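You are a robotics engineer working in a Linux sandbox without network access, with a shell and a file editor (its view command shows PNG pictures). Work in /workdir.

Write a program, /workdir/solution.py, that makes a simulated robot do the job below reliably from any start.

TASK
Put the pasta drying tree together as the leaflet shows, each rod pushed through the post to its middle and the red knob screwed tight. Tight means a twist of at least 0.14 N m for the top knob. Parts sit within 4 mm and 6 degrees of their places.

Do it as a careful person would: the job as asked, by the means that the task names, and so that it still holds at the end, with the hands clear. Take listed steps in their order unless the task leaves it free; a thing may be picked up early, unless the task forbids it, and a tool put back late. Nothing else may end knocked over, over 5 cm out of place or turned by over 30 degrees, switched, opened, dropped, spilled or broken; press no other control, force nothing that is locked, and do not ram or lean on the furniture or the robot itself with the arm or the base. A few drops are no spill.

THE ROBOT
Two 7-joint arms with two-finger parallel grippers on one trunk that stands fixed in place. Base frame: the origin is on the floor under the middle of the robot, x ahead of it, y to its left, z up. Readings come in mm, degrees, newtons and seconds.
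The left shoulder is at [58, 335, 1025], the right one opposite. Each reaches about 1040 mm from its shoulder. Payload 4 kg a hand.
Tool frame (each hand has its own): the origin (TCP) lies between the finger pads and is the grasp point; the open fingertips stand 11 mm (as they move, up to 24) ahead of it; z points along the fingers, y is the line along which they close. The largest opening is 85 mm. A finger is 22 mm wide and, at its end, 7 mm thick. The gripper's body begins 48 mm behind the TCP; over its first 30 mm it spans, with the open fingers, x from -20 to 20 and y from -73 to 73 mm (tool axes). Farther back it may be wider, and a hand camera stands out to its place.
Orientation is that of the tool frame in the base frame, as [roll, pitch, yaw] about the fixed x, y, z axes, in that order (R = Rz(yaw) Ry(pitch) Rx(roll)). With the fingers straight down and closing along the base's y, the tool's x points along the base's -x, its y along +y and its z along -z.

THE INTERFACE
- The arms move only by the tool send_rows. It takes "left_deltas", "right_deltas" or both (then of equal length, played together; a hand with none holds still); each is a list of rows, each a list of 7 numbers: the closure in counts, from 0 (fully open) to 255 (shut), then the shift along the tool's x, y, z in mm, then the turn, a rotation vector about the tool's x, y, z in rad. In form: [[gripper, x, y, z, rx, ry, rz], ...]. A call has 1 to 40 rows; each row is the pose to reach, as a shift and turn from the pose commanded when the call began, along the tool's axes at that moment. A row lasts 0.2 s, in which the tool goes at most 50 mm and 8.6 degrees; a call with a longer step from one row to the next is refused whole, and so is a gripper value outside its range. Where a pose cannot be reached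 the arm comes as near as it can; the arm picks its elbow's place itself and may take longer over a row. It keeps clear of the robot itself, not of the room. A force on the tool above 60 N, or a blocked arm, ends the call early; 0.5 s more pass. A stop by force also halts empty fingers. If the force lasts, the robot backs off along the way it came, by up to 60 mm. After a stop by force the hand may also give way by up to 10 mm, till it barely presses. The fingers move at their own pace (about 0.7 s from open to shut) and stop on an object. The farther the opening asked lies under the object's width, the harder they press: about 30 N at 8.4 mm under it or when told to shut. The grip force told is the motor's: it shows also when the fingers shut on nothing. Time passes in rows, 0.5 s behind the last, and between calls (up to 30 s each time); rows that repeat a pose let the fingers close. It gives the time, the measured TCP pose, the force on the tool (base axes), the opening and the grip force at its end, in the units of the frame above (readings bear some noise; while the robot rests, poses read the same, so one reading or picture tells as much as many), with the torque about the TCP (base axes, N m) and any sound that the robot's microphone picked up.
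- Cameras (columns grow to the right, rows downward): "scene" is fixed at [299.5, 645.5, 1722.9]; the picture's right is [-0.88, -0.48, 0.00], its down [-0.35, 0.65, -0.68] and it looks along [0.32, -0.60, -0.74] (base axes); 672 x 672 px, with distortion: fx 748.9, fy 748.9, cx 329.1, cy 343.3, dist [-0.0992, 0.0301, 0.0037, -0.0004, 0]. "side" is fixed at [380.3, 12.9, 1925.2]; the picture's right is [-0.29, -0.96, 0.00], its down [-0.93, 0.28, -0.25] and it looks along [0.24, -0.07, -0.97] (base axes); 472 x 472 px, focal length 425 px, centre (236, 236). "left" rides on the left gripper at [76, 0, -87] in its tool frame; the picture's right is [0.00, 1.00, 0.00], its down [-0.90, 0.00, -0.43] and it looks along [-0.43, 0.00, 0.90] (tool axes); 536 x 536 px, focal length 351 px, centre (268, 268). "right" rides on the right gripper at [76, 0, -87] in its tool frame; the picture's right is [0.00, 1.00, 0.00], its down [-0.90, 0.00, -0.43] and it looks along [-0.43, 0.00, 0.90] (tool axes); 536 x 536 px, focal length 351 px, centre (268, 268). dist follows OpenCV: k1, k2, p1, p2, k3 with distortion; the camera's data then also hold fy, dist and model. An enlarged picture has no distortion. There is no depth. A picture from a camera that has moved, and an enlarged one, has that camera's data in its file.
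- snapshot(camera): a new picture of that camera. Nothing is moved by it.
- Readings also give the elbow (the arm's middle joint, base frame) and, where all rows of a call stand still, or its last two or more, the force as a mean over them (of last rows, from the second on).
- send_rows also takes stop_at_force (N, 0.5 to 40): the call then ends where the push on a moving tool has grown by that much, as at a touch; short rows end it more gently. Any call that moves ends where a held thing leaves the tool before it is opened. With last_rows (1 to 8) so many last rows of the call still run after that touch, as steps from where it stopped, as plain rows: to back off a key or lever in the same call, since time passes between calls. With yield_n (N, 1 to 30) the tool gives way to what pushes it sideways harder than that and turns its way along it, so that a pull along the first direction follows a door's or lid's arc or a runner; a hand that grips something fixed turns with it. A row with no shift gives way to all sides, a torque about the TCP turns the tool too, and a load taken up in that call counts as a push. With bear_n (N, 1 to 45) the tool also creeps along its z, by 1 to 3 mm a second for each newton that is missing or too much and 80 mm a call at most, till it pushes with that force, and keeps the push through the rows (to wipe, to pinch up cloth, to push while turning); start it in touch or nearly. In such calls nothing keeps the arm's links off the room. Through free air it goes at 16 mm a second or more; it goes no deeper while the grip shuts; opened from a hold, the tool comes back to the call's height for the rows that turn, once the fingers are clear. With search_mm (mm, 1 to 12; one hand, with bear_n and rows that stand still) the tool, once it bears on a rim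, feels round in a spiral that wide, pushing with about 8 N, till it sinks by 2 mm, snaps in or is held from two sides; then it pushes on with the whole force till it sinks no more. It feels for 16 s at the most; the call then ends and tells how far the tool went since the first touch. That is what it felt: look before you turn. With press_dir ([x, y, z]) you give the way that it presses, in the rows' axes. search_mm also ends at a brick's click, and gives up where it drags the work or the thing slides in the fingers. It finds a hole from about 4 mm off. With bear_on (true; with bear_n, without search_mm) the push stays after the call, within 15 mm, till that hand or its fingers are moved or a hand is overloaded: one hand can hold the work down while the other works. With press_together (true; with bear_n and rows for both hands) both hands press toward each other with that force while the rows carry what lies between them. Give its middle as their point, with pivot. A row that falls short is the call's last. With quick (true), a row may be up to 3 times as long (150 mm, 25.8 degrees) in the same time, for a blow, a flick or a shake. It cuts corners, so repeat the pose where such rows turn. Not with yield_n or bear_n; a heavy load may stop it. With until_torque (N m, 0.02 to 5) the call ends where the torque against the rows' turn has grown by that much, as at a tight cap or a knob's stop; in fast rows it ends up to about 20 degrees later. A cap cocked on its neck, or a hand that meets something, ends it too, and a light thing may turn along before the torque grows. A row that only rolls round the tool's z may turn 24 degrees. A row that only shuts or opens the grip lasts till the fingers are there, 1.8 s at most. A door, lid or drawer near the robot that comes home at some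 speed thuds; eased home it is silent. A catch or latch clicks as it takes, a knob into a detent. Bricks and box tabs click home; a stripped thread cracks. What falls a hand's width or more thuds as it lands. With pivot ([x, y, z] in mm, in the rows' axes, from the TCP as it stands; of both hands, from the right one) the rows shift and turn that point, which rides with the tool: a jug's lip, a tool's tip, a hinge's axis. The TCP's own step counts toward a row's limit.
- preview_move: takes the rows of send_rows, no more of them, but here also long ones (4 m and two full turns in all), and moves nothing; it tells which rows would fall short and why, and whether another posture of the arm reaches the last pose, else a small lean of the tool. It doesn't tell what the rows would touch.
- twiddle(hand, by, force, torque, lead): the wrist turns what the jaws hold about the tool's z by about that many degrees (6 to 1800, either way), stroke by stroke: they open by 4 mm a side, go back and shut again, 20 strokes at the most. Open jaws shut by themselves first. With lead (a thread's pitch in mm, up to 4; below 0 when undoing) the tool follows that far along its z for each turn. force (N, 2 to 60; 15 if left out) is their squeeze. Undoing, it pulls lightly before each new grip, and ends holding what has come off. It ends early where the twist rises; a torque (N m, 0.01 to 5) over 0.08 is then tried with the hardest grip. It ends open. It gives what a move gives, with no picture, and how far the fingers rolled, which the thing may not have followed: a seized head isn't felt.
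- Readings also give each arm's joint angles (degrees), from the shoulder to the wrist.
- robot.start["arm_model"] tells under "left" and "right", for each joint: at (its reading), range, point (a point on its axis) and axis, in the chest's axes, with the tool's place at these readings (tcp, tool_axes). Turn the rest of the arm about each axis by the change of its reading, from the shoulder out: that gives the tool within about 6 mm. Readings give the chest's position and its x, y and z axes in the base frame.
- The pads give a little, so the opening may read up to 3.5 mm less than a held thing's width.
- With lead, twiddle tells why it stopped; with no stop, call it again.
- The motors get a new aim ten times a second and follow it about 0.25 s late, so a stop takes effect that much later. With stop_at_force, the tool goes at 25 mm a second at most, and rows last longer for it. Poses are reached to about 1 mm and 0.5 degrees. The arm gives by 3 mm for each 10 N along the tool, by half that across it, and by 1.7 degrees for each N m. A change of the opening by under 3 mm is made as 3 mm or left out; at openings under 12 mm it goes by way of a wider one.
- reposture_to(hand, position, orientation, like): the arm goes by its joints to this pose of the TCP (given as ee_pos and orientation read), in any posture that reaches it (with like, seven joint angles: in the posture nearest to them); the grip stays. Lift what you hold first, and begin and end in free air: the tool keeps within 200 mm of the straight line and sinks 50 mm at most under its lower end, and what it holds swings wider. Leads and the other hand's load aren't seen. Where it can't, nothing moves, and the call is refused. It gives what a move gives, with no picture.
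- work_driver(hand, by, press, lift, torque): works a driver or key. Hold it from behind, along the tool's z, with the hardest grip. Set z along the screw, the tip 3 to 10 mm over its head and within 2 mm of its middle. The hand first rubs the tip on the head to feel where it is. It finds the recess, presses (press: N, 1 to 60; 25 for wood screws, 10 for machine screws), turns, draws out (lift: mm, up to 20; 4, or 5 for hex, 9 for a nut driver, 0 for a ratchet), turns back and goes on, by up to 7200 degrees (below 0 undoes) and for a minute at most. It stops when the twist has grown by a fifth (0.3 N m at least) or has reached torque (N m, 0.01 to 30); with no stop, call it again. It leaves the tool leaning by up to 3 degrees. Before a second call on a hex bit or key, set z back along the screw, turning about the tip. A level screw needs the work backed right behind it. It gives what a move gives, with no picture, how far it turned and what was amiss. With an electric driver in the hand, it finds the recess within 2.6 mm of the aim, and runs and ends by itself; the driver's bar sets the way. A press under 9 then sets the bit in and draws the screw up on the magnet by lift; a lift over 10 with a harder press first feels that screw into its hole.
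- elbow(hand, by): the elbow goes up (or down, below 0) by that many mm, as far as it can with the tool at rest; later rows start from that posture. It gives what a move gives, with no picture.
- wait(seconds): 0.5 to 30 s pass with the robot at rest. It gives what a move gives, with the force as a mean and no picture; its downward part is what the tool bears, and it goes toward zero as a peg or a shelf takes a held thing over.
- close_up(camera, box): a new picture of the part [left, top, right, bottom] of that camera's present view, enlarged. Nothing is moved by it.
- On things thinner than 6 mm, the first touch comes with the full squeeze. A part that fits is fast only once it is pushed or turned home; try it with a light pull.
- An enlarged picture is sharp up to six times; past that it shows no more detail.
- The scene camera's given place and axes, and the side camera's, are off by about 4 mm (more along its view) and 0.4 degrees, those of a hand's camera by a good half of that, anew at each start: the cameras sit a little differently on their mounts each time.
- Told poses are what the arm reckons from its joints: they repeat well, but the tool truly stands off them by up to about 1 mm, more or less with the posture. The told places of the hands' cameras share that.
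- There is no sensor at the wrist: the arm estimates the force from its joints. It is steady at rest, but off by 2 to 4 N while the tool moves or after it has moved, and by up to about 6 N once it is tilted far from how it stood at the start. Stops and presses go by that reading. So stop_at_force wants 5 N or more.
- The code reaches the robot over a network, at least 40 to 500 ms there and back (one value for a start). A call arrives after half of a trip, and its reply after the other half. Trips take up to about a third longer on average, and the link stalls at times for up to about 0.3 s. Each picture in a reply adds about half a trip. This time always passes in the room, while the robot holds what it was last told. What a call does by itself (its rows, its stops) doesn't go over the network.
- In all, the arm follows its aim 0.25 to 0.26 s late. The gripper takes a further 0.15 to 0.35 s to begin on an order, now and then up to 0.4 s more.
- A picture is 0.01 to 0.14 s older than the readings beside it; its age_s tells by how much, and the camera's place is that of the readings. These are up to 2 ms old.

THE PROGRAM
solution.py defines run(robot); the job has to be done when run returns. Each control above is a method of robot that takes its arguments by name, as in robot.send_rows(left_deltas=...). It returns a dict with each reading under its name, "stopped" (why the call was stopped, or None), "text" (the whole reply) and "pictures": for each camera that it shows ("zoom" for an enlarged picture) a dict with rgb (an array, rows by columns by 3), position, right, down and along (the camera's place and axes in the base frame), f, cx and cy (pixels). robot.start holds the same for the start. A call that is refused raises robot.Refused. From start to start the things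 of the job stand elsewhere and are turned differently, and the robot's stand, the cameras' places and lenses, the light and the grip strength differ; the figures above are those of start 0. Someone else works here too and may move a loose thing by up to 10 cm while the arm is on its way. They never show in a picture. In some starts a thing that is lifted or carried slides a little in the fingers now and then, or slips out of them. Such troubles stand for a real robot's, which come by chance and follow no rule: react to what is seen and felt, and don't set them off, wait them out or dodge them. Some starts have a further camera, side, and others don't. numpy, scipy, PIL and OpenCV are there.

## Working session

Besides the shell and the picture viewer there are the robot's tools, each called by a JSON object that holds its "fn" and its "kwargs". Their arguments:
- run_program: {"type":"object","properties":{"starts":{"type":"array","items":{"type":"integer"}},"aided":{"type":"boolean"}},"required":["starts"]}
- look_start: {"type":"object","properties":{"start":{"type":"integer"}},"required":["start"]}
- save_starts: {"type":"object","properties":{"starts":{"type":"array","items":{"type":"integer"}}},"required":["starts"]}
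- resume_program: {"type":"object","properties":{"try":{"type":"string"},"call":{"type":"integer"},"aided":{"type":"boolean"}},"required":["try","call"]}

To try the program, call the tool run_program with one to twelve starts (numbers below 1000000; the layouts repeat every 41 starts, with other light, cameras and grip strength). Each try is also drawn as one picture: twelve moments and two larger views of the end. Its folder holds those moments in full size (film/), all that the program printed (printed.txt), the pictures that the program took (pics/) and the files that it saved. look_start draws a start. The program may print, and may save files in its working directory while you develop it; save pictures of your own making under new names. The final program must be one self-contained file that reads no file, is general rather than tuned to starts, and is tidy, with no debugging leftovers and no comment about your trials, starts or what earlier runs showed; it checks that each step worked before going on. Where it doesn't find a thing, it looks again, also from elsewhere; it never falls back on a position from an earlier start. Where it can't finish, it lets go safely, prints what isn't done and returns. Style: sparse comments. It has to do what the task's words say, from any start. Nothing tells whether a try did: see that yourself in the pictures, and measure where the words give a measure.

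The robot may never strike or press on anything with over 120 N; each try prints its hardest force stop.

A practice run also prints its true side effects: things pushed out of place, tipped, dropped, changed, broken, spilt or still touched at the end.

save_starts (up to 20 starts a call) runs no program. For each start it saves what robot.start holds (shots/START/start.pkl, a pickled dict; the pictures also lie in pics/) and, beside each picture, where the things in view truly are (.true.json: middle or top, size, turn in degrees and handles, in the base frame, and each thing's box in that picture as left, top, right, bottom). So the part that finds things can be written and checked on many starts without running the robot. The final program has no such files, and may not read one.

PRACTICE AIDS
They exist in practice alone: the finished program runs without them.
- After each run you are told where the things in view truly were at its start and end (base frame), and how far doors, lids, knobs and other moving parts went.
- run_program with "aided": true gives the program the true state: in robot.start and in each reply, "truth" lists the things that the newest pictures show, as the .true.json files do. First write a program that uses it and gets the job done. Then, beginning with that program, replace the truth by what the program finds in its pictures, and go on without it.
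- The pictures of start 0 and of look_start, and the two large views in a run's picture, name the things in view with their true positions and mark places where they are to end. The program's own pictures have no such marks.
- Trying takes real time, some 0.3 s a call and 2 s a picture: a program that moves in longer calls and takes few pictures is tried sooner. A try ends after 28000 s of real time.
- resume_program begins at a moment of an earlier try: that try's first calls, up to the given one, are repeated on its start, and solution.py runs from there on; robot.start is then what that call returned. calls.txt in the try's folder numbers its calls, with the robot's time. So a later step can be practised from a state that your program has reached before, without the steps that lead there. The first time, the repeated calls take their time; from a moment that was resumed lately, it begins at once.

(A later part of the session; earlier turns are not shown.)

```bash
cd /workdir && ls runs/023_start3 | head -80 && cat runs/023_start3/log.txt | cut -c1-220 | head -200
```

```text
calls.txt
film
film.png
log.txt
pics
printed.txt
solution.py
v001_survey.jpg
v002_survey.jpg
v003_survey.jpg
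v004_survey.jpg
v005_knob.jpg
v006_knob.jpg
v007_knob.jpg
v008_grasp.jpg
v009_gauge.jpg
v010_gauge.jpg
v011_gauge.jpg
v012_gauge.jpg
v013_grasp.jpg
v014_gauge.jpg
v015_gauge.jpg
v016_gauge.jpg
v017_gauge.jpg
v018_gauge.jpg
v019_gauge.jpg
v020_rods.jpg
v021_grasp.jpg
v022_gauge.jpg
v023_gauge.jpg
v024_gauge.jpg
v025_gauge.jpg
v026_gauge.jpg
v027_gauge.jpg
v028_rods.jpg
v029_grasp.jpg
v030_gauge.jpg
v031_gauge.jpg
v032_gauge.jpg
v033_gauge.jpg
v034_gauge.jpg
v035_gauge.jpg
v036_gauge.jpg
v037_gauge.jpg
v038_gauge.jpg
v039_gauge.jpg
v040_gauge.jpg
v041_gauge.jpg
v042_rods.jpg
v043_grasp.jpg
v044_gauge.jpg
v045_gauge.jpg
v046_gauge.jpg
v047_gauge.jpg
v048_gauge.jpg
v049_gauge.jpg
v050_rods.jpg
v051_grasp.jpg
v052_gauge.jpg
v053_gauge.jpg
v054_gauge.jpg
v055_gauge.jpg
v056_gauge.jpg
v057_gauge.jpg
v058_rods.jpg
v059_grasp.jpg
v060_gauge.jpg
v061_gauge.jpg
v062_gauge.jpg
v063_gauge.jpg
v064_gauge.jpg
v065_gauge.jpg
v066_gauge.jpg
v067_gauge.jpg
v068_survey.jpg
v069_survey.jpg
v070_survey.jpg
v071_survey.jpg
v072_survey.jpg
v073_survey.jpg
watch call 6 t=15.7 cpu 0.0 left wanted 0 got -2/72 q [ 20   0   8 102   9  46 -17]
watch call 9 t=19.4 cpu 0.0 left wanted -50 got -50/57 q [-28  23  21  94 -56  81 116]
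watch call 12 t=23.0 cpu 0.0 right wanted 0 got -1/72 q [-15   2 -29 100  11  47 -18]
watch call 15 t=26.6 cpu 0.0 right wanted 50 got 50/57 q [-62  26 -29  92 -39  66 102]
watch call 18 t=31.9 cpu 0.1 left wanted -65 got -65/48 q [-13  45   5  99 -77  62 138]
watch call 21 t=37.4 cpu 0.1 left wanted -25 got -54/56 q [  39   31    5   86 -157  -43   73]
watch call 24 t=41.4 cpu 0.1 left wanted -15 got -15/55 q [  76   58   74  129 -133   47   98]
watch call 27 t=45.2 cpu 0.1 right wanted 65 got 64/48 q [-29  55 -47 102 -55  18 121]
make_way call 30 t=49.5 cpu 0.0 left None
watch call 32 t=54.9 cpu 0.5 right wanted 25 got 54/56 q [ 18  64 -80  64 -90 -92  42]
watch call 35 t=58.7 cpu 0.1 right wanted 15 got 15/55 q [  6  64 -69 111 -58 -73  68]
watch call 38 t=60.9 cpu 0.1 left wanted 0 got 3/72 q [ 70  38 113  99 -58  74  46]
watch call 41 t=63.9 cpu 0.0 left wanted -50 got -50/57 q [-11  37  58  84 -72 102 121]
watch call 44 t=67.2 cpu 0.1 right wanted 0 got 2/72 q [ -35   42 -102   91 -110  -82  116]
  preview 46 right hand would fall short: row 4 (row 4: joint 7 at its end (1 is at the shoulder); short by 28.0 mm and 8.0 degrees; another posture of the arm reaches the last pose)
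  preview 47 right hand would fall short: row 6 (row 6: joint 6, 7 at its end (1 is at the shoulder); short by 14.0 mm and 10.0 degrees; another posture of the arm reaches the last pose)
  preview 48 right hand would fall short: row 4 (row 4: joint 7 at its end (1 is at the shoulder); short by 35.0 mm and 8.0 degrees; another posture of the arm reaches the last pose)
  preview 49 right hand would fall short: row 4, 5 (row 4: joint 7 at its end (1 is at the shoulder); short by 29.0 mm and 8.0 degrees; another posture of the arm reaches the last pose)
  preview 50 right hand would fall short: row 6 (row 6: joint 7 at its end (1 is at the shoulder); short by 21.0 mm and 10.0 degrees; another posture of the arm reaches the last pose)
  51 repo r [769.0, -280.5, 1267.4] F [-0.5, -1.3, -0.4] M [0.43, -0.86, 0.05] 85.0 [-47  47 -94  89 -70 -41 101] 
  52 repo r [743.4, -301.1, 1279.3] F [-1.1, -0.6, 0.8] M [0.49, -0.56, -0.03] 85.0 [-61  44 -83  89 -34   7  82] 
  53 repo r [583.7, -413.7, 1069.0] F [-2.5, 0.8, 0.5] M [0.09, -0.4, -0.43] 85.0 [-74  44 -73  89  -2  52  67] 
unwind call 53 t=76.6 cpu 0.0 right True
watch call 55 t=77.4 cpu 0.1 right wanted 50 got 50/57 q [-74  44 -73  89  -2  52  67]
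watch call 58 t=91.7 cpu 0.1 right wanted 59 got 59/38 q [-70  81 -71  98   5  32  91]
watch call 61 t=96.3 cpu 0.1 right wanted -31 got -31/63 q [ 14  52 -49  91 -95 -77  56]
watch call 64 t=98.8 cpu 0.1 right wanted 14 got 14/63 q [-25  42 -57 121 -64 -35  78]
identify call 65 t=98.8 cpu 14.3 True foot [712.4  64.7 770. ] 9 post [729.6 249.6 766. ] standing False loose 8 odd [] fitted 0 knob (array([ 719.5, -163.5,  772. ]), 0, array([1.5, 0.5, 0. ]))
prepare call 65 t=98.8 cpu 18.7 
plan_for call 65 t=98.8 cpu 0.1 right Hold(height=24.0, pitch=55, sink=12.0, rise=0.0) cost -64 at [ 719.5 -163.5  772. ] pick 15/55 place 15/55 roll 0
plan_for call 65 t=98.8 cpu 0.0 left Hold(height=115, pitch=0, sink=12.0, rise=0.0) cost -55 at [729.6 249.6 766. ] pick 132/90 place -81/-0 roll 0
  70 send l [719.9, 248.8, 777.8] F [-2.1, 1.3, 2.7] M [0.02, -0.34, 0.14] 58.4 [ 28  75  69  51 -65  84  16] 
grasp call 71 t=108.5 cpu 0.1 [[98]] [1.8 0.1 0. ] gap 31.8
watch call 76 t=117.5 cpu 0.1 right wanted 9 got 9/44 q [ 23  54 -55 119 -59 -84  43]
gauge call 78 t=117.5 cpu 0.2 [[100, 0], [85, 99]] base [1.3 0.7 0.1] held [-0.2 -0.4  1.2] grip [-0.6 -0.6 -0.6 -0.3 -0.2  0. ] basetilt 0.0
gauge call 81 t=119.3 cpu 0.2 [[100, 0], [96, 97]] base [0.1 0.5 0.1] held [-0.4 -0.3  1.5] grip [-0.9  0.1 -0.4  0.  -0.1  0.1] basetilt 0.0
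  83 send l [709.6, 75.0, 862.7] F [-3.0, 2.1, 4.1] M [-0.38, -0.15, 0.32] 31.8 [   7   80   25   65 -114  102  139] 
stand_post call 86 t=127.9 cpu 0.7 
plan_for call 86 t=127.9 cpu 0.3 right Hold(height=-45, pitch=-38, sink=12, rise=0) cost -49 at [ 752. -241.  769.] pick 4/52 place 9/52 roll 0
  91 send r [699.2, -244.1, 778.8] F [-0.7, -0.4, -1.8] M [0.29, -0.6, -0.05] 28.3 [-20  60 -46 104 -61 -37  79] 
grasp call 92 t=135.9 cpu 0.1 [[100]] [0.7 0.4 0. ] gap 10.1
watch call 97 t=144.6 cpu 0.1 left wanted -81 got -81/22 q [-26  69   8  76 -74 101 148]
gauge call 99 t=144.6 cpu 0.2 [[91, 0], [88, 100]] base [ 1.1 -0.9  0.3] held [ 0.9  0.1 -0.5] grip [ 0.   0.1  0.6  0.  -0.2 -0.2] basetilt 0.1
  101 send r [519.6, 32.8, 841.0] F [-0.8, -1.2, -1.2] M [0.34, -0.53, 0.04] 10.1 [ 18  52 -52 108 -79 -59  62] 
gauge call 103 t=148.8 cpu 0.2 [[92, 37], [89, 100]] base [0.9 0.4 0.3] held [1.6 0.4 0.1] grip [ 0.4 -0.   0.3  0.  -0.2 -0.2] basetilt 0.1
  104 send r [659.8, 55.7, 840.7] F [-2.8, -0.1, -2.0] M [0.14, -0.92, 0.06] 10.1 [ 15  60 -50  84 -85 -53  87] 
gauge call 106 t=155.5 cpu 0.2 [[96, 95], [98, 20]] base [1.1 0.5 0.4] held [1.  0.5 0.2] grip [ 0.   0.   0.5 -0.1 -0.2 -0.1] basetilt 0.1
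measure_rods call 109 t=158.9 cpu 0.1 [[94]] [0.5] [array([ 0.9, -0.4,  0.7])]
thread_rod call 109 t=158.9 cpu 1.3 
plan_for call 109 t=158.9 cpu 0.3 left Hold(height=-45, pitch=-38, sink=12, rise=0) cost -40 at [730.1 318.3 769. ] pick 4/52 place -80/52 roll -0
  114 send l [677.4, 313.9, 777.6] F [-3.6, 0.0, -2.0] M [0.13, -0.43, 0.1] 27.6 [  19   49   23  111 -150   18  135] 
grasp call 115 t=168.6 cpu 0.1 [[100]] [1.8 0.1 0. ] gap 10.1
watch call 120 t=179.3 cpu 0.1 right wanted 10 got 54/14 q [-49 102 -61 125  55 -32  58]
gauge call 122 t=179.3 cpu 0.2 [[87, 7], [97, 91]] base [3.3 3.  0.2] held [ 0.4 -0.4  0.1] grip [-0.5  0.3 -0.9 -0.  -0.2 -0.1] basetilt 0.2
  124 send l [681.9, 257.6, 860.0] F [-1.9, 3.5, 0.2] M [-0.3, -0.01, 0.27] 10.1 [ -5  54  13  70 -53  71 118] 
gauge call 126 t=183.5 cpu 0.2 [[84, 53], [97, 89]] base [0.7 0.3 0.3] held [0.3 0.5 0.2] grip [ 0.4  0.4 -1.6  0.  -0.2 -0.1] basetilt 0.3
  127 send l [704.0, 115.2, 861.4] F [-0.1, 3.0, -1.0] M [-0.36, 0.14, -0.07] 10.1 [  8  55  12  66 -54  64 106] 
gauge call 129 t=190.2 cpu 0.2 [[87, 100], [94, 13]] base [1.1 0.2 0.4] held [ 1.1 -0.5 -0.8] grip [ 0.2  0.5 -0.8 -0.1 -0.1 -0.1] basetilt 0.5
measure_rods call 132 t=193.7 cpu 0.1 [[86]] [ 0.5 -0.3] [array([1.9, 0. , 0.8])]
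thread_rod call 132 t=193.7 cpu 1.2 
plan_for call 132 t=193.7 cpu 0.2 right Hold(height=-45, pitch=-38, sink=12, rise=0) cost -48 at [ 754.9 -286.1  769. ] pick 4/52 place 9/52 roll 0
  137 send r [702.8, -288.6, 778.8] F [-1.9, -0.5, -1.1] M [0.28, -0.71, -0.03] 27.6 [-16  53 -30 105 -52 -23  65] 
grasp call 138 t=202.4 cpu 0.1 [[100]] [ 0.8 -0.2  0. ] gap 10.1
watch call 143 t=212.2 cpu 0.1 left wanted -81 got -81/22 q [-31  65  -2  76 -67  97 143]
gauge call 145 t=212.2 cpu 0.2 [[81, 37], [86, 100]] base [ 0.5 -0.2  0.2] held [ 0.3  0.4 -0. ] grip [ 0.7  0.1 -0.1  0.   0.1  0.1] basetilt 0.4
  147 send r [519.3, 33.1, 880.4] F [0.4, -0.5, 0.6] M [0.31, -0.24, 0.06] 10.1 [ 33  38 -27 108 -94 -40  67] 
gauge call 149 t=216.4 cpu 0.2 [[78, 87], [84, 100]] base [ 0.7 -0.5  0.2] held [-15.1  -2.3  -0.7] grip [  0.8   0.  -16.4   0.   -0.    0.1] basetilt 0.4
gauge call 152 t=218.1 cpu 0.2 [[75, 73], [84, 98]] base [0.6 0.  0.1] held [ 1.   1.  -0.4] grip [ 0.7 -0.  -0.3  0.   0.2  0.1] basetilt 0.5
  154 send r [519.9, 33.0, 880.5] F [-1.7, -0.3, -0.1] M [0.37, -0.43, 0.12] 10.1 [ 33  38 -26 108 -94 -40  67] 
gauge call 156 t=221.7 cpu 0.2 [[78, 90], [82, 100]] base [0.6 0.1 0.2] held [ 0.1  0.2 -0.6] grip [ 1.  -0.1 -0.6 -0.   0.1  0.1] basetilt 0.3
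  157 send r [660.4, 56.0, 881.4] F [-3.4, -0.6, -2.1] M [0.28, -0.95, -0.02] 10.1 [  25   49  -28   83 -105  -40   94] 
gauge call 159 t=228.3 cpu 0.2 [[88, 99], [92, 20]] base [ 2.  -0.3  0.3] held [ 1.3  0.5 -0.5] grip [ 0.7  0.   0.2 -0.2  0.2  0.1] basetilt 1.0
  160 send r [662.9, 56.3, 882.0] F [-2.6, -0.9, -1.9] M [0.28, -0.78, 0.08] 10.1 [  24   50  -30   81 -107  -41   97] 
gauge call 162 t=229.4 cpu 0.2 [[84, 92], [93, 17]] base [0.9 0.3 0.3] held [0.3 0.8 0.7] grip [ 0.2  0.2 -1.1 -0.5  0.1  0.1] basetilt 0.4
measure_rods call 165 t=232.8 cpu 0.1 [[87]] [ 0.5 -0.3 -0.8] [array([ 0.5, -0.6,  0.2])]
thread_rod call 165 t=232.8 cpu 1.8 
plan_for call 165 t=232.8 cpu 0.3 left Hold(height=-45, pitch=-38, sink=12, rise=0) cost -39 at [726.9 363.4 769. ] pick 4/52 place -81/52 roll -0
  170 send l [674.8, 358.9, 777.9] F [-1.9, -1.0, 0.5] M [0.17, 0.1, 0.34] 27.6 [  10   48   19  112 -149   19  141] 
grasp call 171 t=242.5 cpu 0.1 [[100]] [1.6 0.9 0. ] gap 10.1
watch call 176 t=251.6 cpu 0.1 right wanted 9 got 9/34 q [ 60  35 -18 117 -75 -70  33]
gauge call 178 t=251.6 cpu 0.2 [[85, 57], [97, 93]] base [1.3 0.5 0.3] held [1.  0.6 0.6] grip [-1.7  0.7 -1.7 -0.2 -0.1  0.1] basetilt 0.5
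  180 send l [680.3, 254.9, 899.3] F [-1.9, 4.1, -1.5] M [-0.58, 0.09, 0.09] 10.1 [ -1  51  20  69 -56  76 117] 
gauge call 182 t=256.0 cpu 0.2 [[81, 97], [89, 91]] base [1.3 0.4 0.4] held [0.3 0.1 0.3] grip [-0.5  0.8 -1.7 -0.1 -0.2  0.1] basetilt 0.2
  183 send l [704.0, 114.3, 899.8] F [-1.9, 3.2, 1.2] M [-0.21, 0.05, 0.09] 10.1 [ 12  53  20  65 -58  70 105] 
gauge call 185 t=262.6 cpu 0.2 [[90, 99], [99, 20]] base [1.3 0.2 0.4] held [0.3 0.9 0.5] grip [-1.3  0.6 -2.2  0.2 -0.5  0.1] basetilt 0.1
measure_rods call 188 t=266.2 cpu 0.1 [[95]] [ 0.5 -0.3 -0.8 -0.8] [array([ 3.1, -0.5,  0.4])]
thread_rod call 188 t=266.2 cpu 1.1 
plan_for call 188 t=266.2 cpu 0.2 right Hold(height=-45, pitch=-38, sink=12, rise=0) cost -48 at [ 758.  -330.9  769. ] pick 4/52 place 9/52 roll 0
  193 send r [705.1, -333.8, 778.6] F [-1.3, 0.7, -2.6] M [0.18, -0.78, -0.09] 28.0 [ -9  49 -10 105 -13 -12  22] 
grasp call 194 t=275.6 cpu 0.1 [[100]] [0.6 0.8 0. ] gap 10.1
watch call 199 t=285.2 cpu 0.1 left wanted -81 got -81/22 q [-27  60   6  77 -73 102 141]
gauge call 201 t=285.2 cpu 0.2 [[87, 83], [80, 100]] base [0.6 0.6 0.1] held [1.1 1.  0.4] grip [ 0.2  0.   0.7  0.  -0.2  0.2] basetilt 0.2
  203 send r [519.2, 34.0, 920.9] F [-2.0, 0.2, -1.8] M [0.32, -0.75, 0.08] 10.1 [ 82  36  47 107  -9  16 -32] 
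gauge call 205 t=289.4 cpu 0.2 [[90, 100], [86, 100]] base [0.8 0.1 0.1] held [ 0.2 -0.1 -0.1] grip [ 0.6 -0.1  0.2  0.  -0.2  0.2] basetilt 0.3
  206 send r [659.3, 56.0, 920.5] F [-2.4, -1.0, -1.4] M [0.3, -0.8, -0.01] 10.1 [ 60  45  35  82 -11  25 -24] 
gauge call 208 t=296.1 cpu 0.2 [[90, 98], [99, 20]] base [0.7 0.3 0.1] held [ 0.6 -0.   0.1] grip [-0.1 -0.1  0.5 -0.1 -0.2  0.2] basetilt 0.2
measure_rods call 211 t=299.7 cpu 0.1 [[88]] [ 0.5 -0.3 -0.8 -0.8  0.2] [array([ 0.8, -0.6,  0.4])]
thread_rod call 211 t=299.7 cpu 1.1 
plan_for call 211 t=299.7 cpu 0.2 left Hold(height=-45, pitch=-38, sink=12, rise=0) cost -38 at [720.7 453.1 769. ] pick 4/52 place -81/52 roll -0
  216 send l [668.7, 449.3, 778.5] F [-2.6, 0.5, 0.7] M [0.1, -0.14, 0.14] 28.3 [   2   49   25  110 -127   27  127] 
grasp call 217 t=309.4 cpu 0.1 [[100]] [1.4 0.1 0. ] gap 10.1
watch call 222 t=321.4 cpu 0.1 right wanted 9 got 9/34 q [  60   30  -19  114  100   69 -139]
gauge call 224 t=321.4 cpu 0.2 [[85, 87], [97, 96]] base [ 0.3 -0.   0.1] held [ 0.7 -0.1  0.8] grip [-0.9  0.4 -1.9 -0.  -0.2  0.1] basetilt 0.1
  226 send l [682.6, 253.9, 940.4] F [-1.6, 3.7, 1.1] M [-0.35, 0.0, 0.03] 10.1 [ -4  49  14  64 -50  79 111] 
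gauge call 228 t=325.9 cpu 0.2 [[77, 93], [98, 82]] base [0.4 0.3 0.3] held [-0.8  7.9  0.6] grip [ 0.3  0.4 -9.9 -0.  -0.2  0.1] basetilt 0.1
  229 send l [704.4, 105.8, 940.4] F [-2.1, 3.0, 0.1] M [-0.27, -0.03, 0.21] 10.1 [  9  50  13  61 -51  71  98] 
gauge call 231 t=332.7 cpu 0.2 [[93, 97], [47, 17]] base [0.7 0.1 0. ] held [ 2.5 -9.4  5.7] grip [15.2  0.2 -0.5  0.2  8.8  0. ] basetilt 0.0
  232 send l [702.7, 115.7, 944.6] F [-2.4, 2.0, -3.0] M [-0.18, -0.12, 0.26] 10.1 [  4  50   9  65 -56  70 105] stopped in row 5 (left hand): the force on the tool changed by as much as was asked; the commanded pose now
!! gauge call 234 t=334.8: the post isn't where it should be
!! thread_rod call 234 t=334.8: the post isn't where it should be
!! let_go call 237 t=343.1: the rod slipped out of the left hand
let_go call 238 t=343.9 cpu 0.0 
watch call 240 t=347.9 cpu 0.1 left wanted 0 got 0/72 q [ -61   18  -83   96 -146  -54  148]
  preview 242 left hand would fall short: row 4 (row 4: joint 6, 7 at its end (1 is at the shoulder); short by 50.0 mm and 14.0 degrees; another posture of the arm reaches the last pose)
  preview 243 left hand would fall short: row 5, 6 (row 5: joint 7 at its end (1 is at the shoulder); short by 7.0 mm and 4.0 degrees; another posture of the arm reaches the last pose)
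  preview 244 left hand would fall short: row 4 (row 4: joint 6, 7 at its end (1 is at the shoulder); short by 62.0 mm and 14.0 degrees; another posture of the arm reaches the last pose)
  preview 245 left hand would fall short: row 4, 5 (row 4: joint 6, 7 at its end (1 is at the shoulder); short by 49.0 mm and 14.0 degrees; another posture of the arm reaches the last pose)
  preview 246 left hand would fall short: row 5, 6 (row 5: joint 7 at its end (1 is at the shoulder); short by 11.0 mm and 4.0 degrees; another posture of the arm reaches the last pose)
  247 repo l [736.3, 420.0, 1291.8] F [-4.2, -1.5, -1.4] M [0.22, -0.45, 0.17] 85.0 [-65  29 -78  90 -96 -14 123] 
  248 repo l [711.4, 411.1, 1294.2] F [-3.1, 3.1, -0.5] M [0.04, -0.03, 0.06] 85.0 [-73  40 -77  86 -46  23  96] 
  249 repo l [562.1, 500.3, 1069.0] F [-1.0, 2.8, -1.3] M [-0.14, 0.04, -0.08] 85.0 [-80  49 -74  81   2  62  71] 
unwind call 249 t=357.9 cpu 0.0 left True
watch call 251 t=358.8 cpu 0.1 left wanted -50 got -50/57 q [-80  49 -74  81   2  62  71]
watch call 254 t=362.4 cpu 0.1 right wanted 0 got -1/72 q [-20  13 -46  90  27  53 -34]
watch call 257 t=365.5 cpu 0.1 right wanted 50 got 50/57 q [-76  53 -88  89  19  54  50]
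identify call 258 t=365.5 cpu 1.2 False foot [717.5  58.1 770.1] 101 post [709.4  71.5 871.3] standing True loose 2 odd [] fitted 5 knob (array([ 719.5, -163.5,  772. ]), 0, array([1.5, 0.5, 0. ]))
watch call 260 t=369.4 cpu 0.1 left wanted -70 got -70/50 q [-61  63 -72  78   5  60  80]
watch call 263 t=373.1 cpu 0.1 left wanted -20 got -20/60 q [-40   3 -55 125 -14   9  20]
watch call 266 t=375.4 cpu 0.1 right wanted 70 got 70/50 q [-54  66 -83  90  22  45  58]
watch call 269 t=379.1 cpu 0.1 right wanted 20 got 20/60 q [ 47   7  11 118  42  15 -54]
identify call 270 t=379.1 cpu 35.8 True foot [769.4 185.2 770. ] 113 post [769.4 185.2 871. ] standing True loose 2 odd [] fitted 6 knob (array([ 719.5, -163.5,  772. ]), 0, array([1.5, 0.5, 0. ]))
  274 send l [689.3, 377.7, 938.4] F [-1.3, 2.8, -0.6] M [-0.34, -0.07, -0.06] 28.3 [-52  67 -65  67   8  60  80] 
  276 send l [693.3, 374.2, 943.6] F [-1.9, 3.0, -1.5] M [-0.58, -0.09, 0.11] 10.1 [-51  66 -65  67   8  60  79] stopped in row 6 (left hand): the force on the tool changed by as much as was asked; the commanded pose now
watch call 280 t=426.3 cpu 0.1 right wanted 23 got 37/20 q [  44   48  -18  123  160   78 -164]
!! measure_rods call 281 t=426.3: rod 6 isn't to be seen in the post
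let_go call 281 t=426.3 cpu 0.0 
watch call 283 t=430.1 cpu 0.1 left wanted 0 got 2/72 q [-44   9 -44  94   7  47  -1]
watch call 286 t=433.1 cpu 0.1 left wanted -50 got -51/57 q [-76  53 -68  66   2  72  76]
watch call 289 t=437.8 cpu 0.1 right wanted 0 got 2/72 q [-25  18 -60  88  38  57 -44]
watch call 292 t=440.7 cpu 0.1 right wanted 50 got 50/57 q [-73  60 -96  90  32  55  38]
watch call 295 t=442.6 cpu 0.0 left wanted -70 got -70/50 q [-53  70 -66  43   5  84  87]
watch call 298 t=445.6 cpu 0.1 left wanted -20 got -20/60 q [-62  17 -62 117 -14  14  38]
watch call 301 t=448.5 cpu 0.1 right wanted 70 got 70/50 q [-36  71 -87  81  39  43  40]
watch call 304 t=451.8 cpu 0.1 right wanted 20 got 21/60 q [ 50  22   8  97  37  23 -54]
identify call 305 t=451.8 cpu 40.2 True foot [769.2 184.8 770. ] 113 post [769.2 184.8 871. ] standing True loose 2 odd [] fitted 6 knob (array([ 719.5, -163.5,  772. ]), 0, array([1.5, 0.5, 0. ]))
  309 send l [689.4, 377.2, 938.2] F [-0.7, 3.2, 0.6] M [-0.36, 0.12, -0.03] 28.3 [-51  67 -65  67   8  60  80] 
  311 send l [692.5, 374.7, 941.9] F [-1.5, 1.7, -0.1] M [-0.25, -0.07, 0.03] 10.1 [-51  66 -64  66   8  60  80] stopped in row 5 (left hand): the force on the tool changed by as much as was asked; the commanded pose now
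watch call 315 t=497.6 cpu 0.1 right wanted 22 got 38/20 q [ 96  62  58 125 -11 -60 -45]
measure_rods call 316 t=497.6 cpu 0.3 [[76]] [ 0.5 -0.3 -0.8 -0.8  0.2 32.6] [array([-8.7, 31.9, 20.1])]
  320 send l [736.5, 265.6, 938.3] F [-2.3, 4.6, 1.7] M [-0.26, -0.18, 0.14] 27.6 [-39  66 -61  66   6  52  74] 
  322 send l [740.7, 259.1, 941.1] F [-2.3, 3.4, 1.2] M [-0.2, -0.03, 0.08] 10.1 [-38  65 -61  65   6  52  73] stopped in row 6 (left hand): the force on the tool changed by as much as was asked; the commanded pose now l
watch call 326 t=512.7 cpu 0.1 right wanted 23 got 23/20 q [ 95  56  48 125 -34 -53 -26]
measure_rods call 327 t=512.7 cpu 0.2 [[70]] [ 0.5 -0.3 -0.8 -0.8  0.2 14. ] [array([-0.2, 15.8, 19.4])]
  331 send l [744.1, 248.3, 938.8] F [-1.1, 2.8, 1.4] M [-0.17, 0.12, 0.31] 28.3 [-36  65 -60  65   6  51  73] 
  333 send l [749.4, 238.7, 941.7] F [-4.9, 8.1, 3.9] M [-0.55, -0.09, 0.01] 10.1 [-35  65 -60  64   6  51  72] 
watch call 337 t=524.6 cpu 0.1 right wanted 23 got 23/20 q [ 92  56  48 128 -29 -57 -29]
measure_rods call 338 t=524.6 cpu 0.1 [[66]] [ 0.5 -0.3 -0.8 -0.8  0.2 19. ] [array([-1.5, 19.4, 20.5])]
  342 send l [742.7, 252.0, 938.4] F [-2.0, 2.6, -0.4] M [-0.29, -0.13, 0.13] 28.3 [-37  65 -60  65   5  51  73] 
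  344 send l [746.1, 245.0, 939.9] F [-2.4, 1.3, 0.3] M [-0.21, -0.24, 0.04] 10.1 [-36  65 -60  65   5  51  73] stopped in row 6 (left hand): the force on the tool changed by as much as was asked; the commanded pose now 
watch call 348 t=536.4 cpu 0.1 right wanted 23 got 23/20 q [ 93  56  48 127 -31 -56 -28]
measure_rods call 349 t=536.4 cpu 0.1 [[79]] [ 0.5 -0.3 -0.8 -0.8  0.2 13.5] [array([-0.1, 15.2, 20.3])]
let_go call 349 t=536.4 cpu 0.0 
watch call 351 t=540.0 cpu 0.1 left wanted 0 got -0/72 q [-40   8 -38  94   4  47   3]
watch call 354 t=543.0 cpu 0.1 left wanted -50 got -49/57 q [-75  51 -63  67  -3  72  79]
watch call 357 t=546.4 cpu 0.1 right wanted 0 got 0/72 q [ 69  16  66  91 -13  50  -3]
watch call 360 t=549.9 cpu 0.1 right wanted 50 got 50/57 q [-16  25  24  91 -60  76 109]
watch call 363 t=552.6 cpu 0.0 left wanted -70 got -70/50 q [-52  69 -62  43   1  85  89]
watch call 366 t=556.3 cpu 0.1 left wanted -20 got -20/60 q [-61  17 -60 117 -19  15  44]
watch call 369 t=559.2 cpu 0.1 right wanted 70 got 71/50 q [  3  40  10  82 -70  63 112]
watch call 372 t=562.8 cpu 0.1 right wanted 20 got 20/60 q [ 88  35  69  99 -49  28  20]
identify call 373 t=562.8 cpu 40.5 True foot [769.1 184.8 770. ] 113 post [769.1 184.8 871. ] standing True loose 2 odd [] fitted 6 knob (array([ 719.5, -163.5,  772. ]), 0, array([1.5, 0.5, 0. ]))
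  377 send l [742.1, 248.0, 937.1] F [-3.2, 1.8, -1.1] M [-0.13, -0.36, 0.06] 28.3 [-36  64 -58  65   2  51  75] 
  379 send l [745.9, 241.3, 939.3] F [-2.3, 2.5, 0.3] M [-0.33, -0.18, 0.05] 10.1 [-35  64 -58  64   2  51  75] stopped in row 5 (left hand): the force on the tool changed by as much as was asked; the commanded pose now 
watch call 383 t=608.0 cpu 0.1 right wanted 23 got 23/20 q [ 76  47  24 127 -36 -68  -9]
measure_rods call 384 t=608.0 cpu 0.1 [[77]] [ 0.5 -0.3 -0.8 -0.8  0.2 14.3] [array([-0.5, 16.4, 20.9])]
  388 send l [742.6, 247.6, 936.8] F [-1.9, 1.2, 0.3] M [-0.16, -0.15, 0.29] 28.3 [-36  64 -58  66   2  50  76] 
  390 send l [746.3, 240.6, 938.4] F [-2.9, 1.7, 0.3] M [-0.19, -0.35, 0.11] 10.1 [-35  64 -57  65   2  50  75] stopped in row 5 (left hand): the force on the tool changed by as much as was asked; the commanded pose now 
watch call 394 t=619.4 cpu 0.1 right wanted 23 got 23/20 q [ 76  48  24 127 -36 -68  -9]
measure_rods call 395 t=619.4 cpu 0.1 [[81]] [ 0.5 -0.3 -0.8 -0.8  0.2 13.8] [array([ 0.1, 15.9, 20.8])]
  399 send l [742.4, 246.8, 938.5] F [-0.7, 2.4, 1.0] M [0.04, 0.1, -0.06] 28.3 [-36  64 -57  66   1  50  75] 
  401 send l [746.9, 241.6, 939.9] F [-1.6, 3.6, -0.4] M [-0.44, -0.02, -0.09] 10.1 [-35  64 -57  65   1  50  75] stopped in row 5 (left hand): the force on the tool changed by as much as was asked; the commanded pose no
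watch call 405 t=632.4 cpu 0.1 right wanted 23 got 23/20 q [ 76  48  24 127 -35 -68 -10]
measure_rods call 406 t=632.4 cpu 0.1 [[82]] [ 0.5 -0.3 -0.8 -0.8  0.2 13.6] [array([-0. , 14.6, 20.8])]
  410 send l [743.9, 247.2, 938.7] F [-3.0, 3.2, -0.9] M [-0.54, -0.06, 0.33] 28.3 [-36  64 -57  65   1  50  76] 
  412 send l [747.5, 241.0, 940.4] F [-3.4, 2.4, -1.9] M [-0.5, -0.41, 0.26] 10.1 [-34  64 -56  64   1  51  75] stopped in row 5 (left hand): the force on the tool changed by as much as was asked; the commanded pose now 
watch call 416 t=644.2 cpu 0.1 right wanted 23 got 23/20 q [ 76  48  24 127 -36 -68  -9]
measure_rods call 417 t=644.2 cpu 0.1 [[89]] [ 0.5 -0.3 -0.8 -0.8  0.2 13.7] [array([-0.2, 15.1, 20.8])]
let_go call 417 t=644.2 cpu 0.0 
watch call 419 t=647.8 cpu 0.1 left wanted 0 got -1/72 q [-37   8 -34  95   2  46   3]
watch call 422 t=650.8 cpu 0.1 left wanted -50 got -49/57 q [-74  49 -59  68  -7  72  82]
watch call 425 t=655.1 cpu 0.1 right wanted 0 got 1/72 q [ 77  26  88  91 -34  57  14]
watch call 428 t=658.4 cpu 0.1 right wanted 50 got 50/57 q [ -6  27  39  92 -65  81 112]
watch call 431 t=660.5 cpu 0.0 left wanted -70 got -69/50 q [-52  68 -58  45  -3  84  91]
watch call 434 t=663.6 cpu 0.1 left wanted -20 got -20/60 q [-60  15 -57 118 -27  14  51]
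watch call 437 t=666.5 cpu 0.1 right wanted 70 got 71/50 q [ 12  42  25  83 -78  71 114]
watch call 440 t=669.8 cpu 0.1 right wanted 20 got 20/60 q [ 90  38  73  99 -55  30  24]
identify call 441 t=669.8 cpu 40.1 True foot [769.1 184.6 770. ] 113 post [769.1 184.6 871. ] standing True loose 2 odd [] fitted 6 knob (array([ 719.5, -163.5,  772. ]), 0, array([1.5, 0.5, 0. ]))
  445 send l [743.1, 247.4, 936.8] F [-2.1, 1.6, 0.3] M [-0.01, -0.06, 0.22] 28.3 [-35  63 -54  65  -4  51  79] 
  447 send l [745.9, 239.6, 939.0] F [-2.2, 1.5, 0.8] M [-0.17, -0.36, 0.14] 10.1 [-34  63 -53  65  -4  50  78] stopped in row 5 (left hand): the force on the tool changed by as much as was asked; the commanded pose now 
watch call 451 t=715.7 cpu 0.1 right wanted 22 got 23/20 q [ 69  46  12 127 -37 -73  -3]
```

```bash
cd /workdir && cat src/a_geo.py src/b_parts.py
```

```text
"""Puts the pasta drying tree together: post into the foot, eight rods from the bottom up, knob on top."""
import itertools
from collections import namedtuple
from functools import partial

import cv2
import numpy as np
from scipy.spatial.transform import Rotation

X, Y, UP = np.eye(3)

# Sizes in mm. A part's frame has z along its axis: the foot's and a board's lie in their top faces,
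# the post's and the knob's in their lower ends, a rod's in its middle.
TABLE = 740.0
BOARD_HALF, BOARD_HEIGHT, CRADLE_HEIGHT = (150.0, 130.0), 10.0, 14.0
FOOT_HALF, FOOT_HEIGHT, SOCKET_DEPTH = 80.0, 30.0, 24.0
POST_HALF, POST_LENGTH, STUD = 16.0, 250.0, 12.0
HOLES = [85.0 + 20 * i for i in range(8)]
ROD_HALF, ROD_RADIUS = 140.0, 5.0
KNOB_RADIUS, KNOB_WAIST, KNOB_HEIGHT, THREAD = 18.0, 24.0, 40.0, 1.25
KNOB_NECK = [(0, 12), (14.3, 12)]
KNOB_HEAD = [(14.3, 12), (19, 17.4), (30, 18), (37, 14.2), (40, 7)]


class Trouble(Exception):
    """A step didn't work out."""


class NoWay(Trouble):
    """A hand can't get to a pose."""


# ---------------------------------------------------------------- geometry

def unit(v):
    v = np.asarray(v, float)
    return v / np.linalg.norm(v, axis=-1, keepdims=True)


def heading(angle):
    return np.array([np.cos(np.radians(angle)), np.sin(np.radians(angle)), 0.0])


def bearing(v):
    return np.degrees(np.arctan2(v[1], v[0]))


def wrap(angle, period=360):
    return (angle + period / 2) % period - period / 2


def turn(axis, angle):
    return Rotation.from_rotvec(unit(axis) * np.radians(angle)).as_matrix()


def pose(place=(0, 0, 0), axes=np.eye(3)):
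    T = np.eye(4)
    T[:3, :3], T[:3, 3] = axes, place
    return T


def frame(place, z, x=(.001, 0, -1)):
    z = unit(z)
    x = unit(x - np.dot(x, z) * z)
    return pose(place, np.column_stack([x, np.cross(z, x), z]))


def stance(place, course, pitch):
    """A tool pose that points along a course, pitched down, with the camera on top."""
    c, s = np.cos(np.radians(pitch)), np.sin(np.radians(pitch))
    return frame(place, c * heading(course) - s * UP, s * heading(course) + c * UP)


def inv(T):
    return np.linalg.inv(T)


def apply(T, points):
    return np.asarray(points, float) @ T[:3, :3].T + T[:3, 3]


def shifted(T, shift):
    return pose(T[:3, 3] + shift, T[:3, :3])


def along(T, distance):
    return shifted(T, distance * T[:3, 2])


def turned(T, axis, angle, pivot):
    R = turn(axis, angle)
    return pose(pivot - R @ pivot, R) @ T


def nudged(T, twist):
    """T moved by a shift (mm) and a turn (degrees) in its own axes."""
    return T @ pose(twist[:3], Rotation.from_rotvec(np.radians(twist[3:6])).as_matrix())


def twist_between(A, B):
    D = inv(A) @ B
    return np.r_[D[:3, 3], np.degrees(Rotation.from_matrix(D[:3, :3]).as_rotvec())]


def apart(A, B):
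    twist = twist_between(A, B)
    return np.linalg.norm(twist[:3]), np.linalg.norm(twist[3:])


def tilt(T):
    return np.degrees(np.arccos(np.clip(T[2, 2], -1, 1)))


def squared_up(T, like):
    """The quarter turn of an upright frame that comes nearest to another frame."""
    course = bearing(like[:3, 0])
    return pose(T[:3, 3], turn(UP, course + wrap(bearing(T[:3, 0]) - course, 90)))


def between(start, stops, step, angle, ease=False):
    poses = []
    for stop in stops:
        far, wide = apart(start, stop)
        n = max(1, int(np.ceil(max(far / step, wide / angle) * (1.6 if ease else 1))))
        shares = np.arange(1, n + 1) / n
        twist = twist_between(start, stop)
        poses += [nudged(start, twist * share) for share in ((1 - np.cos(np.pi * shares)) / 2 if ease else shares)]
        start = stop
    return poses


def block(T, low, high):
    low, high = np.array(low, float), np.array(high, float)
    return T @ pose((low + high) / 2), np.abs(high - low) / 2


def placed(T, blocks, growth=0.0):
    return [(T @ B, half + growth) for B, half in blocks]


def skin(blocks, spacing=9.0):
    """Points on the edges and faces of boxes; coarser on big ones."""
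    points = []
    for T, half in blocks:
        pitch = max(spacing, half.min() / 2)
        grid = np.array(list(itertools.product(*[np.linspace(-h, h, int(2 * h / pitch) + 2) for h in half])))
        points.append(apply(T, grid[(np.abs(grid) > half - 1e-6).any(1)]))
    return np.vstack(points)


def clearance(poses, points, blocks, most=60.0):
    """For each pose, the least distance from the points that ride on it to any of the boxes."""
    centre = (points.min(0) + points.max(0)) / 2
    radius = np.linalg.norm(points - centre, axis=1).max()
    least = np.full(len(poses), most)
    for T, half in blocks:
        local = inv(T) @ np.asarray(poses)
        near = np.linalg.norm(np.maximum(np.abs(local[:, :3, :3] @ centre + local[:, :3, 3]) - half, 0), axis=1)
        near = near < radius + least
        if near.any():
            gaps = np.abs(local[near, :3, :3] @ points.T + local[near, :3, 3:]) - half[:, None]
            least[near] = np.minimum(least[near], gaps.max(1).min(1))
    return least


def unhidden(eye, points, blocks):
    free = np.ones(len(points), bool)
    for T, half in blocks:
        start = apply(inv(T), eye)
        if (np.abs(start) > half + 3).any():
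            way = apply(inv(T), points) - start + 1e-9
            a, b = (-half - 1 - start) / way, (half + 1 - start) / way
            enter, leave = np.minimum(a, b).max(1), np.maximum(a, b).min(1)
            free &= ~((enter < leave) & (enter > 0) & (enter < 1))
    return free
# ---------------------------------------------------------------- parts

# How a hand holds a part that stands upright: at what height, pitched how far, how deep between the pads
# and how far off the part's axis.
Hold = namedtuple('Hold', 'height pitch sink rise', defaults=(12.0, 0.0))


def gripping(hold, spin):
    return along(stance(hold.height * UP - hold.rise * heading(spin), spin, hold.pitch), -hold.sink)


def stroke(a, b, spacing=6.0, trim=2.0):
    """Rows of point and tangent along a straight edge."""
    a, b = np.array(a, float), np.array(b, float)
    length = np.linalg.norm(b - a)
    steps = np.linspace(trim, length - trim, int(length / spacing) + 2)[:, None]
    return np.hstack([a + steps * unit(b - a), 0 * steps + unit(b - a)])


def ring(centre, u, v, radius, n=12):
    a = np.linspace(0, 2 * np.pi, n, endpoint=False)[:, None]
    return np.hstack([centre + radius * (np.cos(a) * u + np.sin(a) * v), np.cos(a) * v - np.sin(a) * u])


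def box_edges(box, eye, spacings):
    corners, edges = np.array(box, float), []
    facing = np.array([eye < corners[0], eye > corners[1]])
    for k, spacing in enumerate(spacings):
        i, j = (k + 1) % 3, (k + 2) % 3
        for s, t in itertools.product((0, 1), repeat=2):
            if spacing and (facing[s, i] or facing[t, j]):
                a, b = corners.copy()
                a[i], a[j] = b[i], b[j] = corners[s, i], corners[t, j]
                edges.append(stroke(a, b, spacing))
    return np.vstack(edges)


def hole_axis(i):
    return X if i % 2 else Y


class Part:
    """A thing with a pose, boxes that enclose it, and the edges that it shows to an eye in its own frame."""
    centre, boxes, askew = 0.0, [], 5.0

    def __init__(self, T):
        self.pose = T

    @property
    def middle(self):
        return apply(self.pose, self.centre * UP)

    @property
    def axis(self):
        return self.pose[:3, 2]

    def blocks(self, T=None):
        return [block(self.pose if T is None else T, low, high) for low, high in self.boxes]

    def corners(self, T=None):
        return apply(self.pose if T is None else T, list(itertools.product(*zip(*self.boxes[0]))))

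    def frames(self):
        return [self.pose]

    def settle(self):
        """Lays a part that nearly rests on a level surface right onto it."""
        T = self.frames()[0]
        upward = max(np.vstack([T[:3, :3].T, -T[:3, :3].T]), key=lambda v: v[2])
        lean = np.degrees(np.arccos(min(upward[2], 1)))
        if lean < self.askew:
            T = turned(T, np.cross(upward, UP) + 1e-9, lean, self.middle)
            drop = min(TABLE + np.array(self.levels) - self.corners(T)[:, 2].min(), key=abs)
            self.pose = shifted(T, drop * UP) if abs(drop) < 5.5 else self.pose


class Foot(Part):
    name = 'foot'
    boxes = [((-FOOT_HALF, -FOOT_HALF, -FOOT_HEIGHT), (FOOT_HALF, FOOT_HALF, 0))]

    def outline(self, eye):
        return box_edges(self.boxes[0], eye, (6, 6, 6))


class Board(Part):
    boxes = [(-np.r_[BOARD_HALF, BOARD_HEIGHT], np.r_[BOARD_HALF, 0])]
    boxes += [((x - 7, -48, 0), (x + 7, 122, 20)) for x in (-80, 80)]

    def outline(self, eye):
        return box_edges(self.boxes[0], eye, (10, 10, 0))


class Post(Part):
    name, centre, width, opening, levels = 'post', POST_LENGTH / 2, 2 * POST_HALF, 58.0, (0, BOARD_HEIGHT)
    boxes = [((-POST_HALF, -POST_HALF, 0), (POST_HALF, POST_HALF, POST_LENGTH)),
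             ((-4, -4, POST_LENGTH), (4, 4, POST_LENGTH + STUD))]
    spins = (0, 90, 180, 270)
    holds = [Hold(115, 0), Hold(100, 0), Hold(125, -8), Hold(150, -15), Hold(125, 20), Hold(140, 40),
             Hold(150, 140), Hold(150, 160), Hold(170, 180), Hold(110, -40), Hold(110, -25), Hold(110, 205)]

    def outline(self, eye):
        edges = [box_edges(self.boxes[0], eye, (3, 3, 6))]
        for i, height in enumerate(HOLES):
            out = hole_axis(i) * np.sign(eye @ hole_axis(i))
            centre = POST_HALF * out + height * UP
            if unit(eye - centre) @ out > .4:
                edges.append(ring(centre, UP, np.cross(out, UP), 5.5))
        return np.vstack(edges)


class Rod(Part):
    name, width, opening, askew = 'rod', 2 * ROD_RADIUS, 28.0, 1.5
    levels = (0, BOARD_HEIGHT, BOARD_HEIGHT + CRADLE_HEIGHT)
    boxes = [((-ROD_RADIUS, -ROD_RADIUS, -ROD_HALF), (ROD_RADIUS, ROD_RADIUS, ROD_HALF))]
    spins = (0, -15, 15, -30, 30)
    holds = [Hold(height, pitch, 12, rise) for rise in (0, 7, 13) for height in (-45, -65, -100) for pitch in (-50, -38)]
    pushes = [Hold(-45, -50), Hold(-80, -50), Hold(-115, -50), Hold(-125, -78), Hold(70, -50), Hold(10, -50)]

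    def frames(self):
        return [frame(self.middle, s * self.axis) for s in (1, -1)]

    def outline(self, eye):
        toward = unit(eye * [1, 1, 0])
        across = np.cross(UP, toward)
        edges = [stroke(s * ROD_RADIUS * across - ROD_HALF * UP, s * ROD_RADIUS * across + ROD_HALF * UP, 6, 5)
                 for s in (-1, 1)]
        for s in (-1, 1):
            rims = [s * ROD_HALF * UP + t * 3 * toward for t in (-1, 1)]
            rims += [s * (ROD_HALF - 3) * UP + t * ROD_RADIUS * toward for t in (-1, 1)]
            rim = max(rims, key=lambda p: s * (p[2] - eye[2]) / (np.linalg.norm(eye[:2]) - p @ toward))
            edges.append(stroke(rim - 1.5 * across, rim + 1.5 * across, .5, 0))
        return np.vstack(edges)


class Knob(Part):
    name, centre, width, opening, askew = 'knob', 22.0, 2 * KNOB_RADIUS, 52.0, 8.0
    levels = (0, BOARD_HEIGHT, FOOT_HEIGHT)
    boxes = [((-KNOB_RADIUS, -KNOB_RADIUS, 0), (KNOB_RADIUS, KNOB_RADIUS, KNOB_HEIGHT))]
    spins = range(0, 360, 15)
    holds = [Hold(KNOB_WAIST, pitch) for pitch in (55, 45, 35, 65, 25, 15, 5, 125, 135, 145, 115, 155, 165, 175)]
    holds += [Hold(KNOB_WAIST - 3, pitch) for pitch in (210, 220, 235, -30, -40, -55, -15, 195)]
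    rims = [np.vstack([ring(z * UP, X, Y, radius, 36)[:, :3] for z, radius in profile])
            for profile in (KNOB_NECK, KNOB_HEAD)]

    def frames(self):
        return [frame(self.pose[:3, 3], self.axis)]

    def outline(self, eye):
        lens = inv(frame(eye, KNOB_WAIST * UP - eye))

        def drawn(points):
            p = apply(lens, points)
            return (p[:, :2] / p[:, 2:] * np.linalg.norm(eye)).astype(np.float32)
        hulls = [rims[cv2.convexHull(drawn(rims), returnPoints=False)[:, 0]] for rims in self.rims]
        edges = []
        for hull, other in (hulls, hulls[::-1]):
            loop = np.vstack([hull, hull[:1]])
            run = np.r_[0, np.cumsum(np.linalg.norm(np.diff(drawn(loop), axis=0), axis=1) + 1e-6)]
            at = np.arange(0, run[-1], 1.5)
            k = np.searchsorted(run, at, 'right') - 1
            way = loop[k + 1] - loop[k]
            points = loop[k] + way * ((at - run[k]) / np.diff(run)[k])[:, None]
            border = drawn(other)
            clear = [cv2.pointPolygonTest(border, p.tolist(), True) < -1 for p in drawn(points)]
            edges.append(np.hstack([points, unit(way + 1e-9)])[clear])
        return np.vstack(edges)
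```

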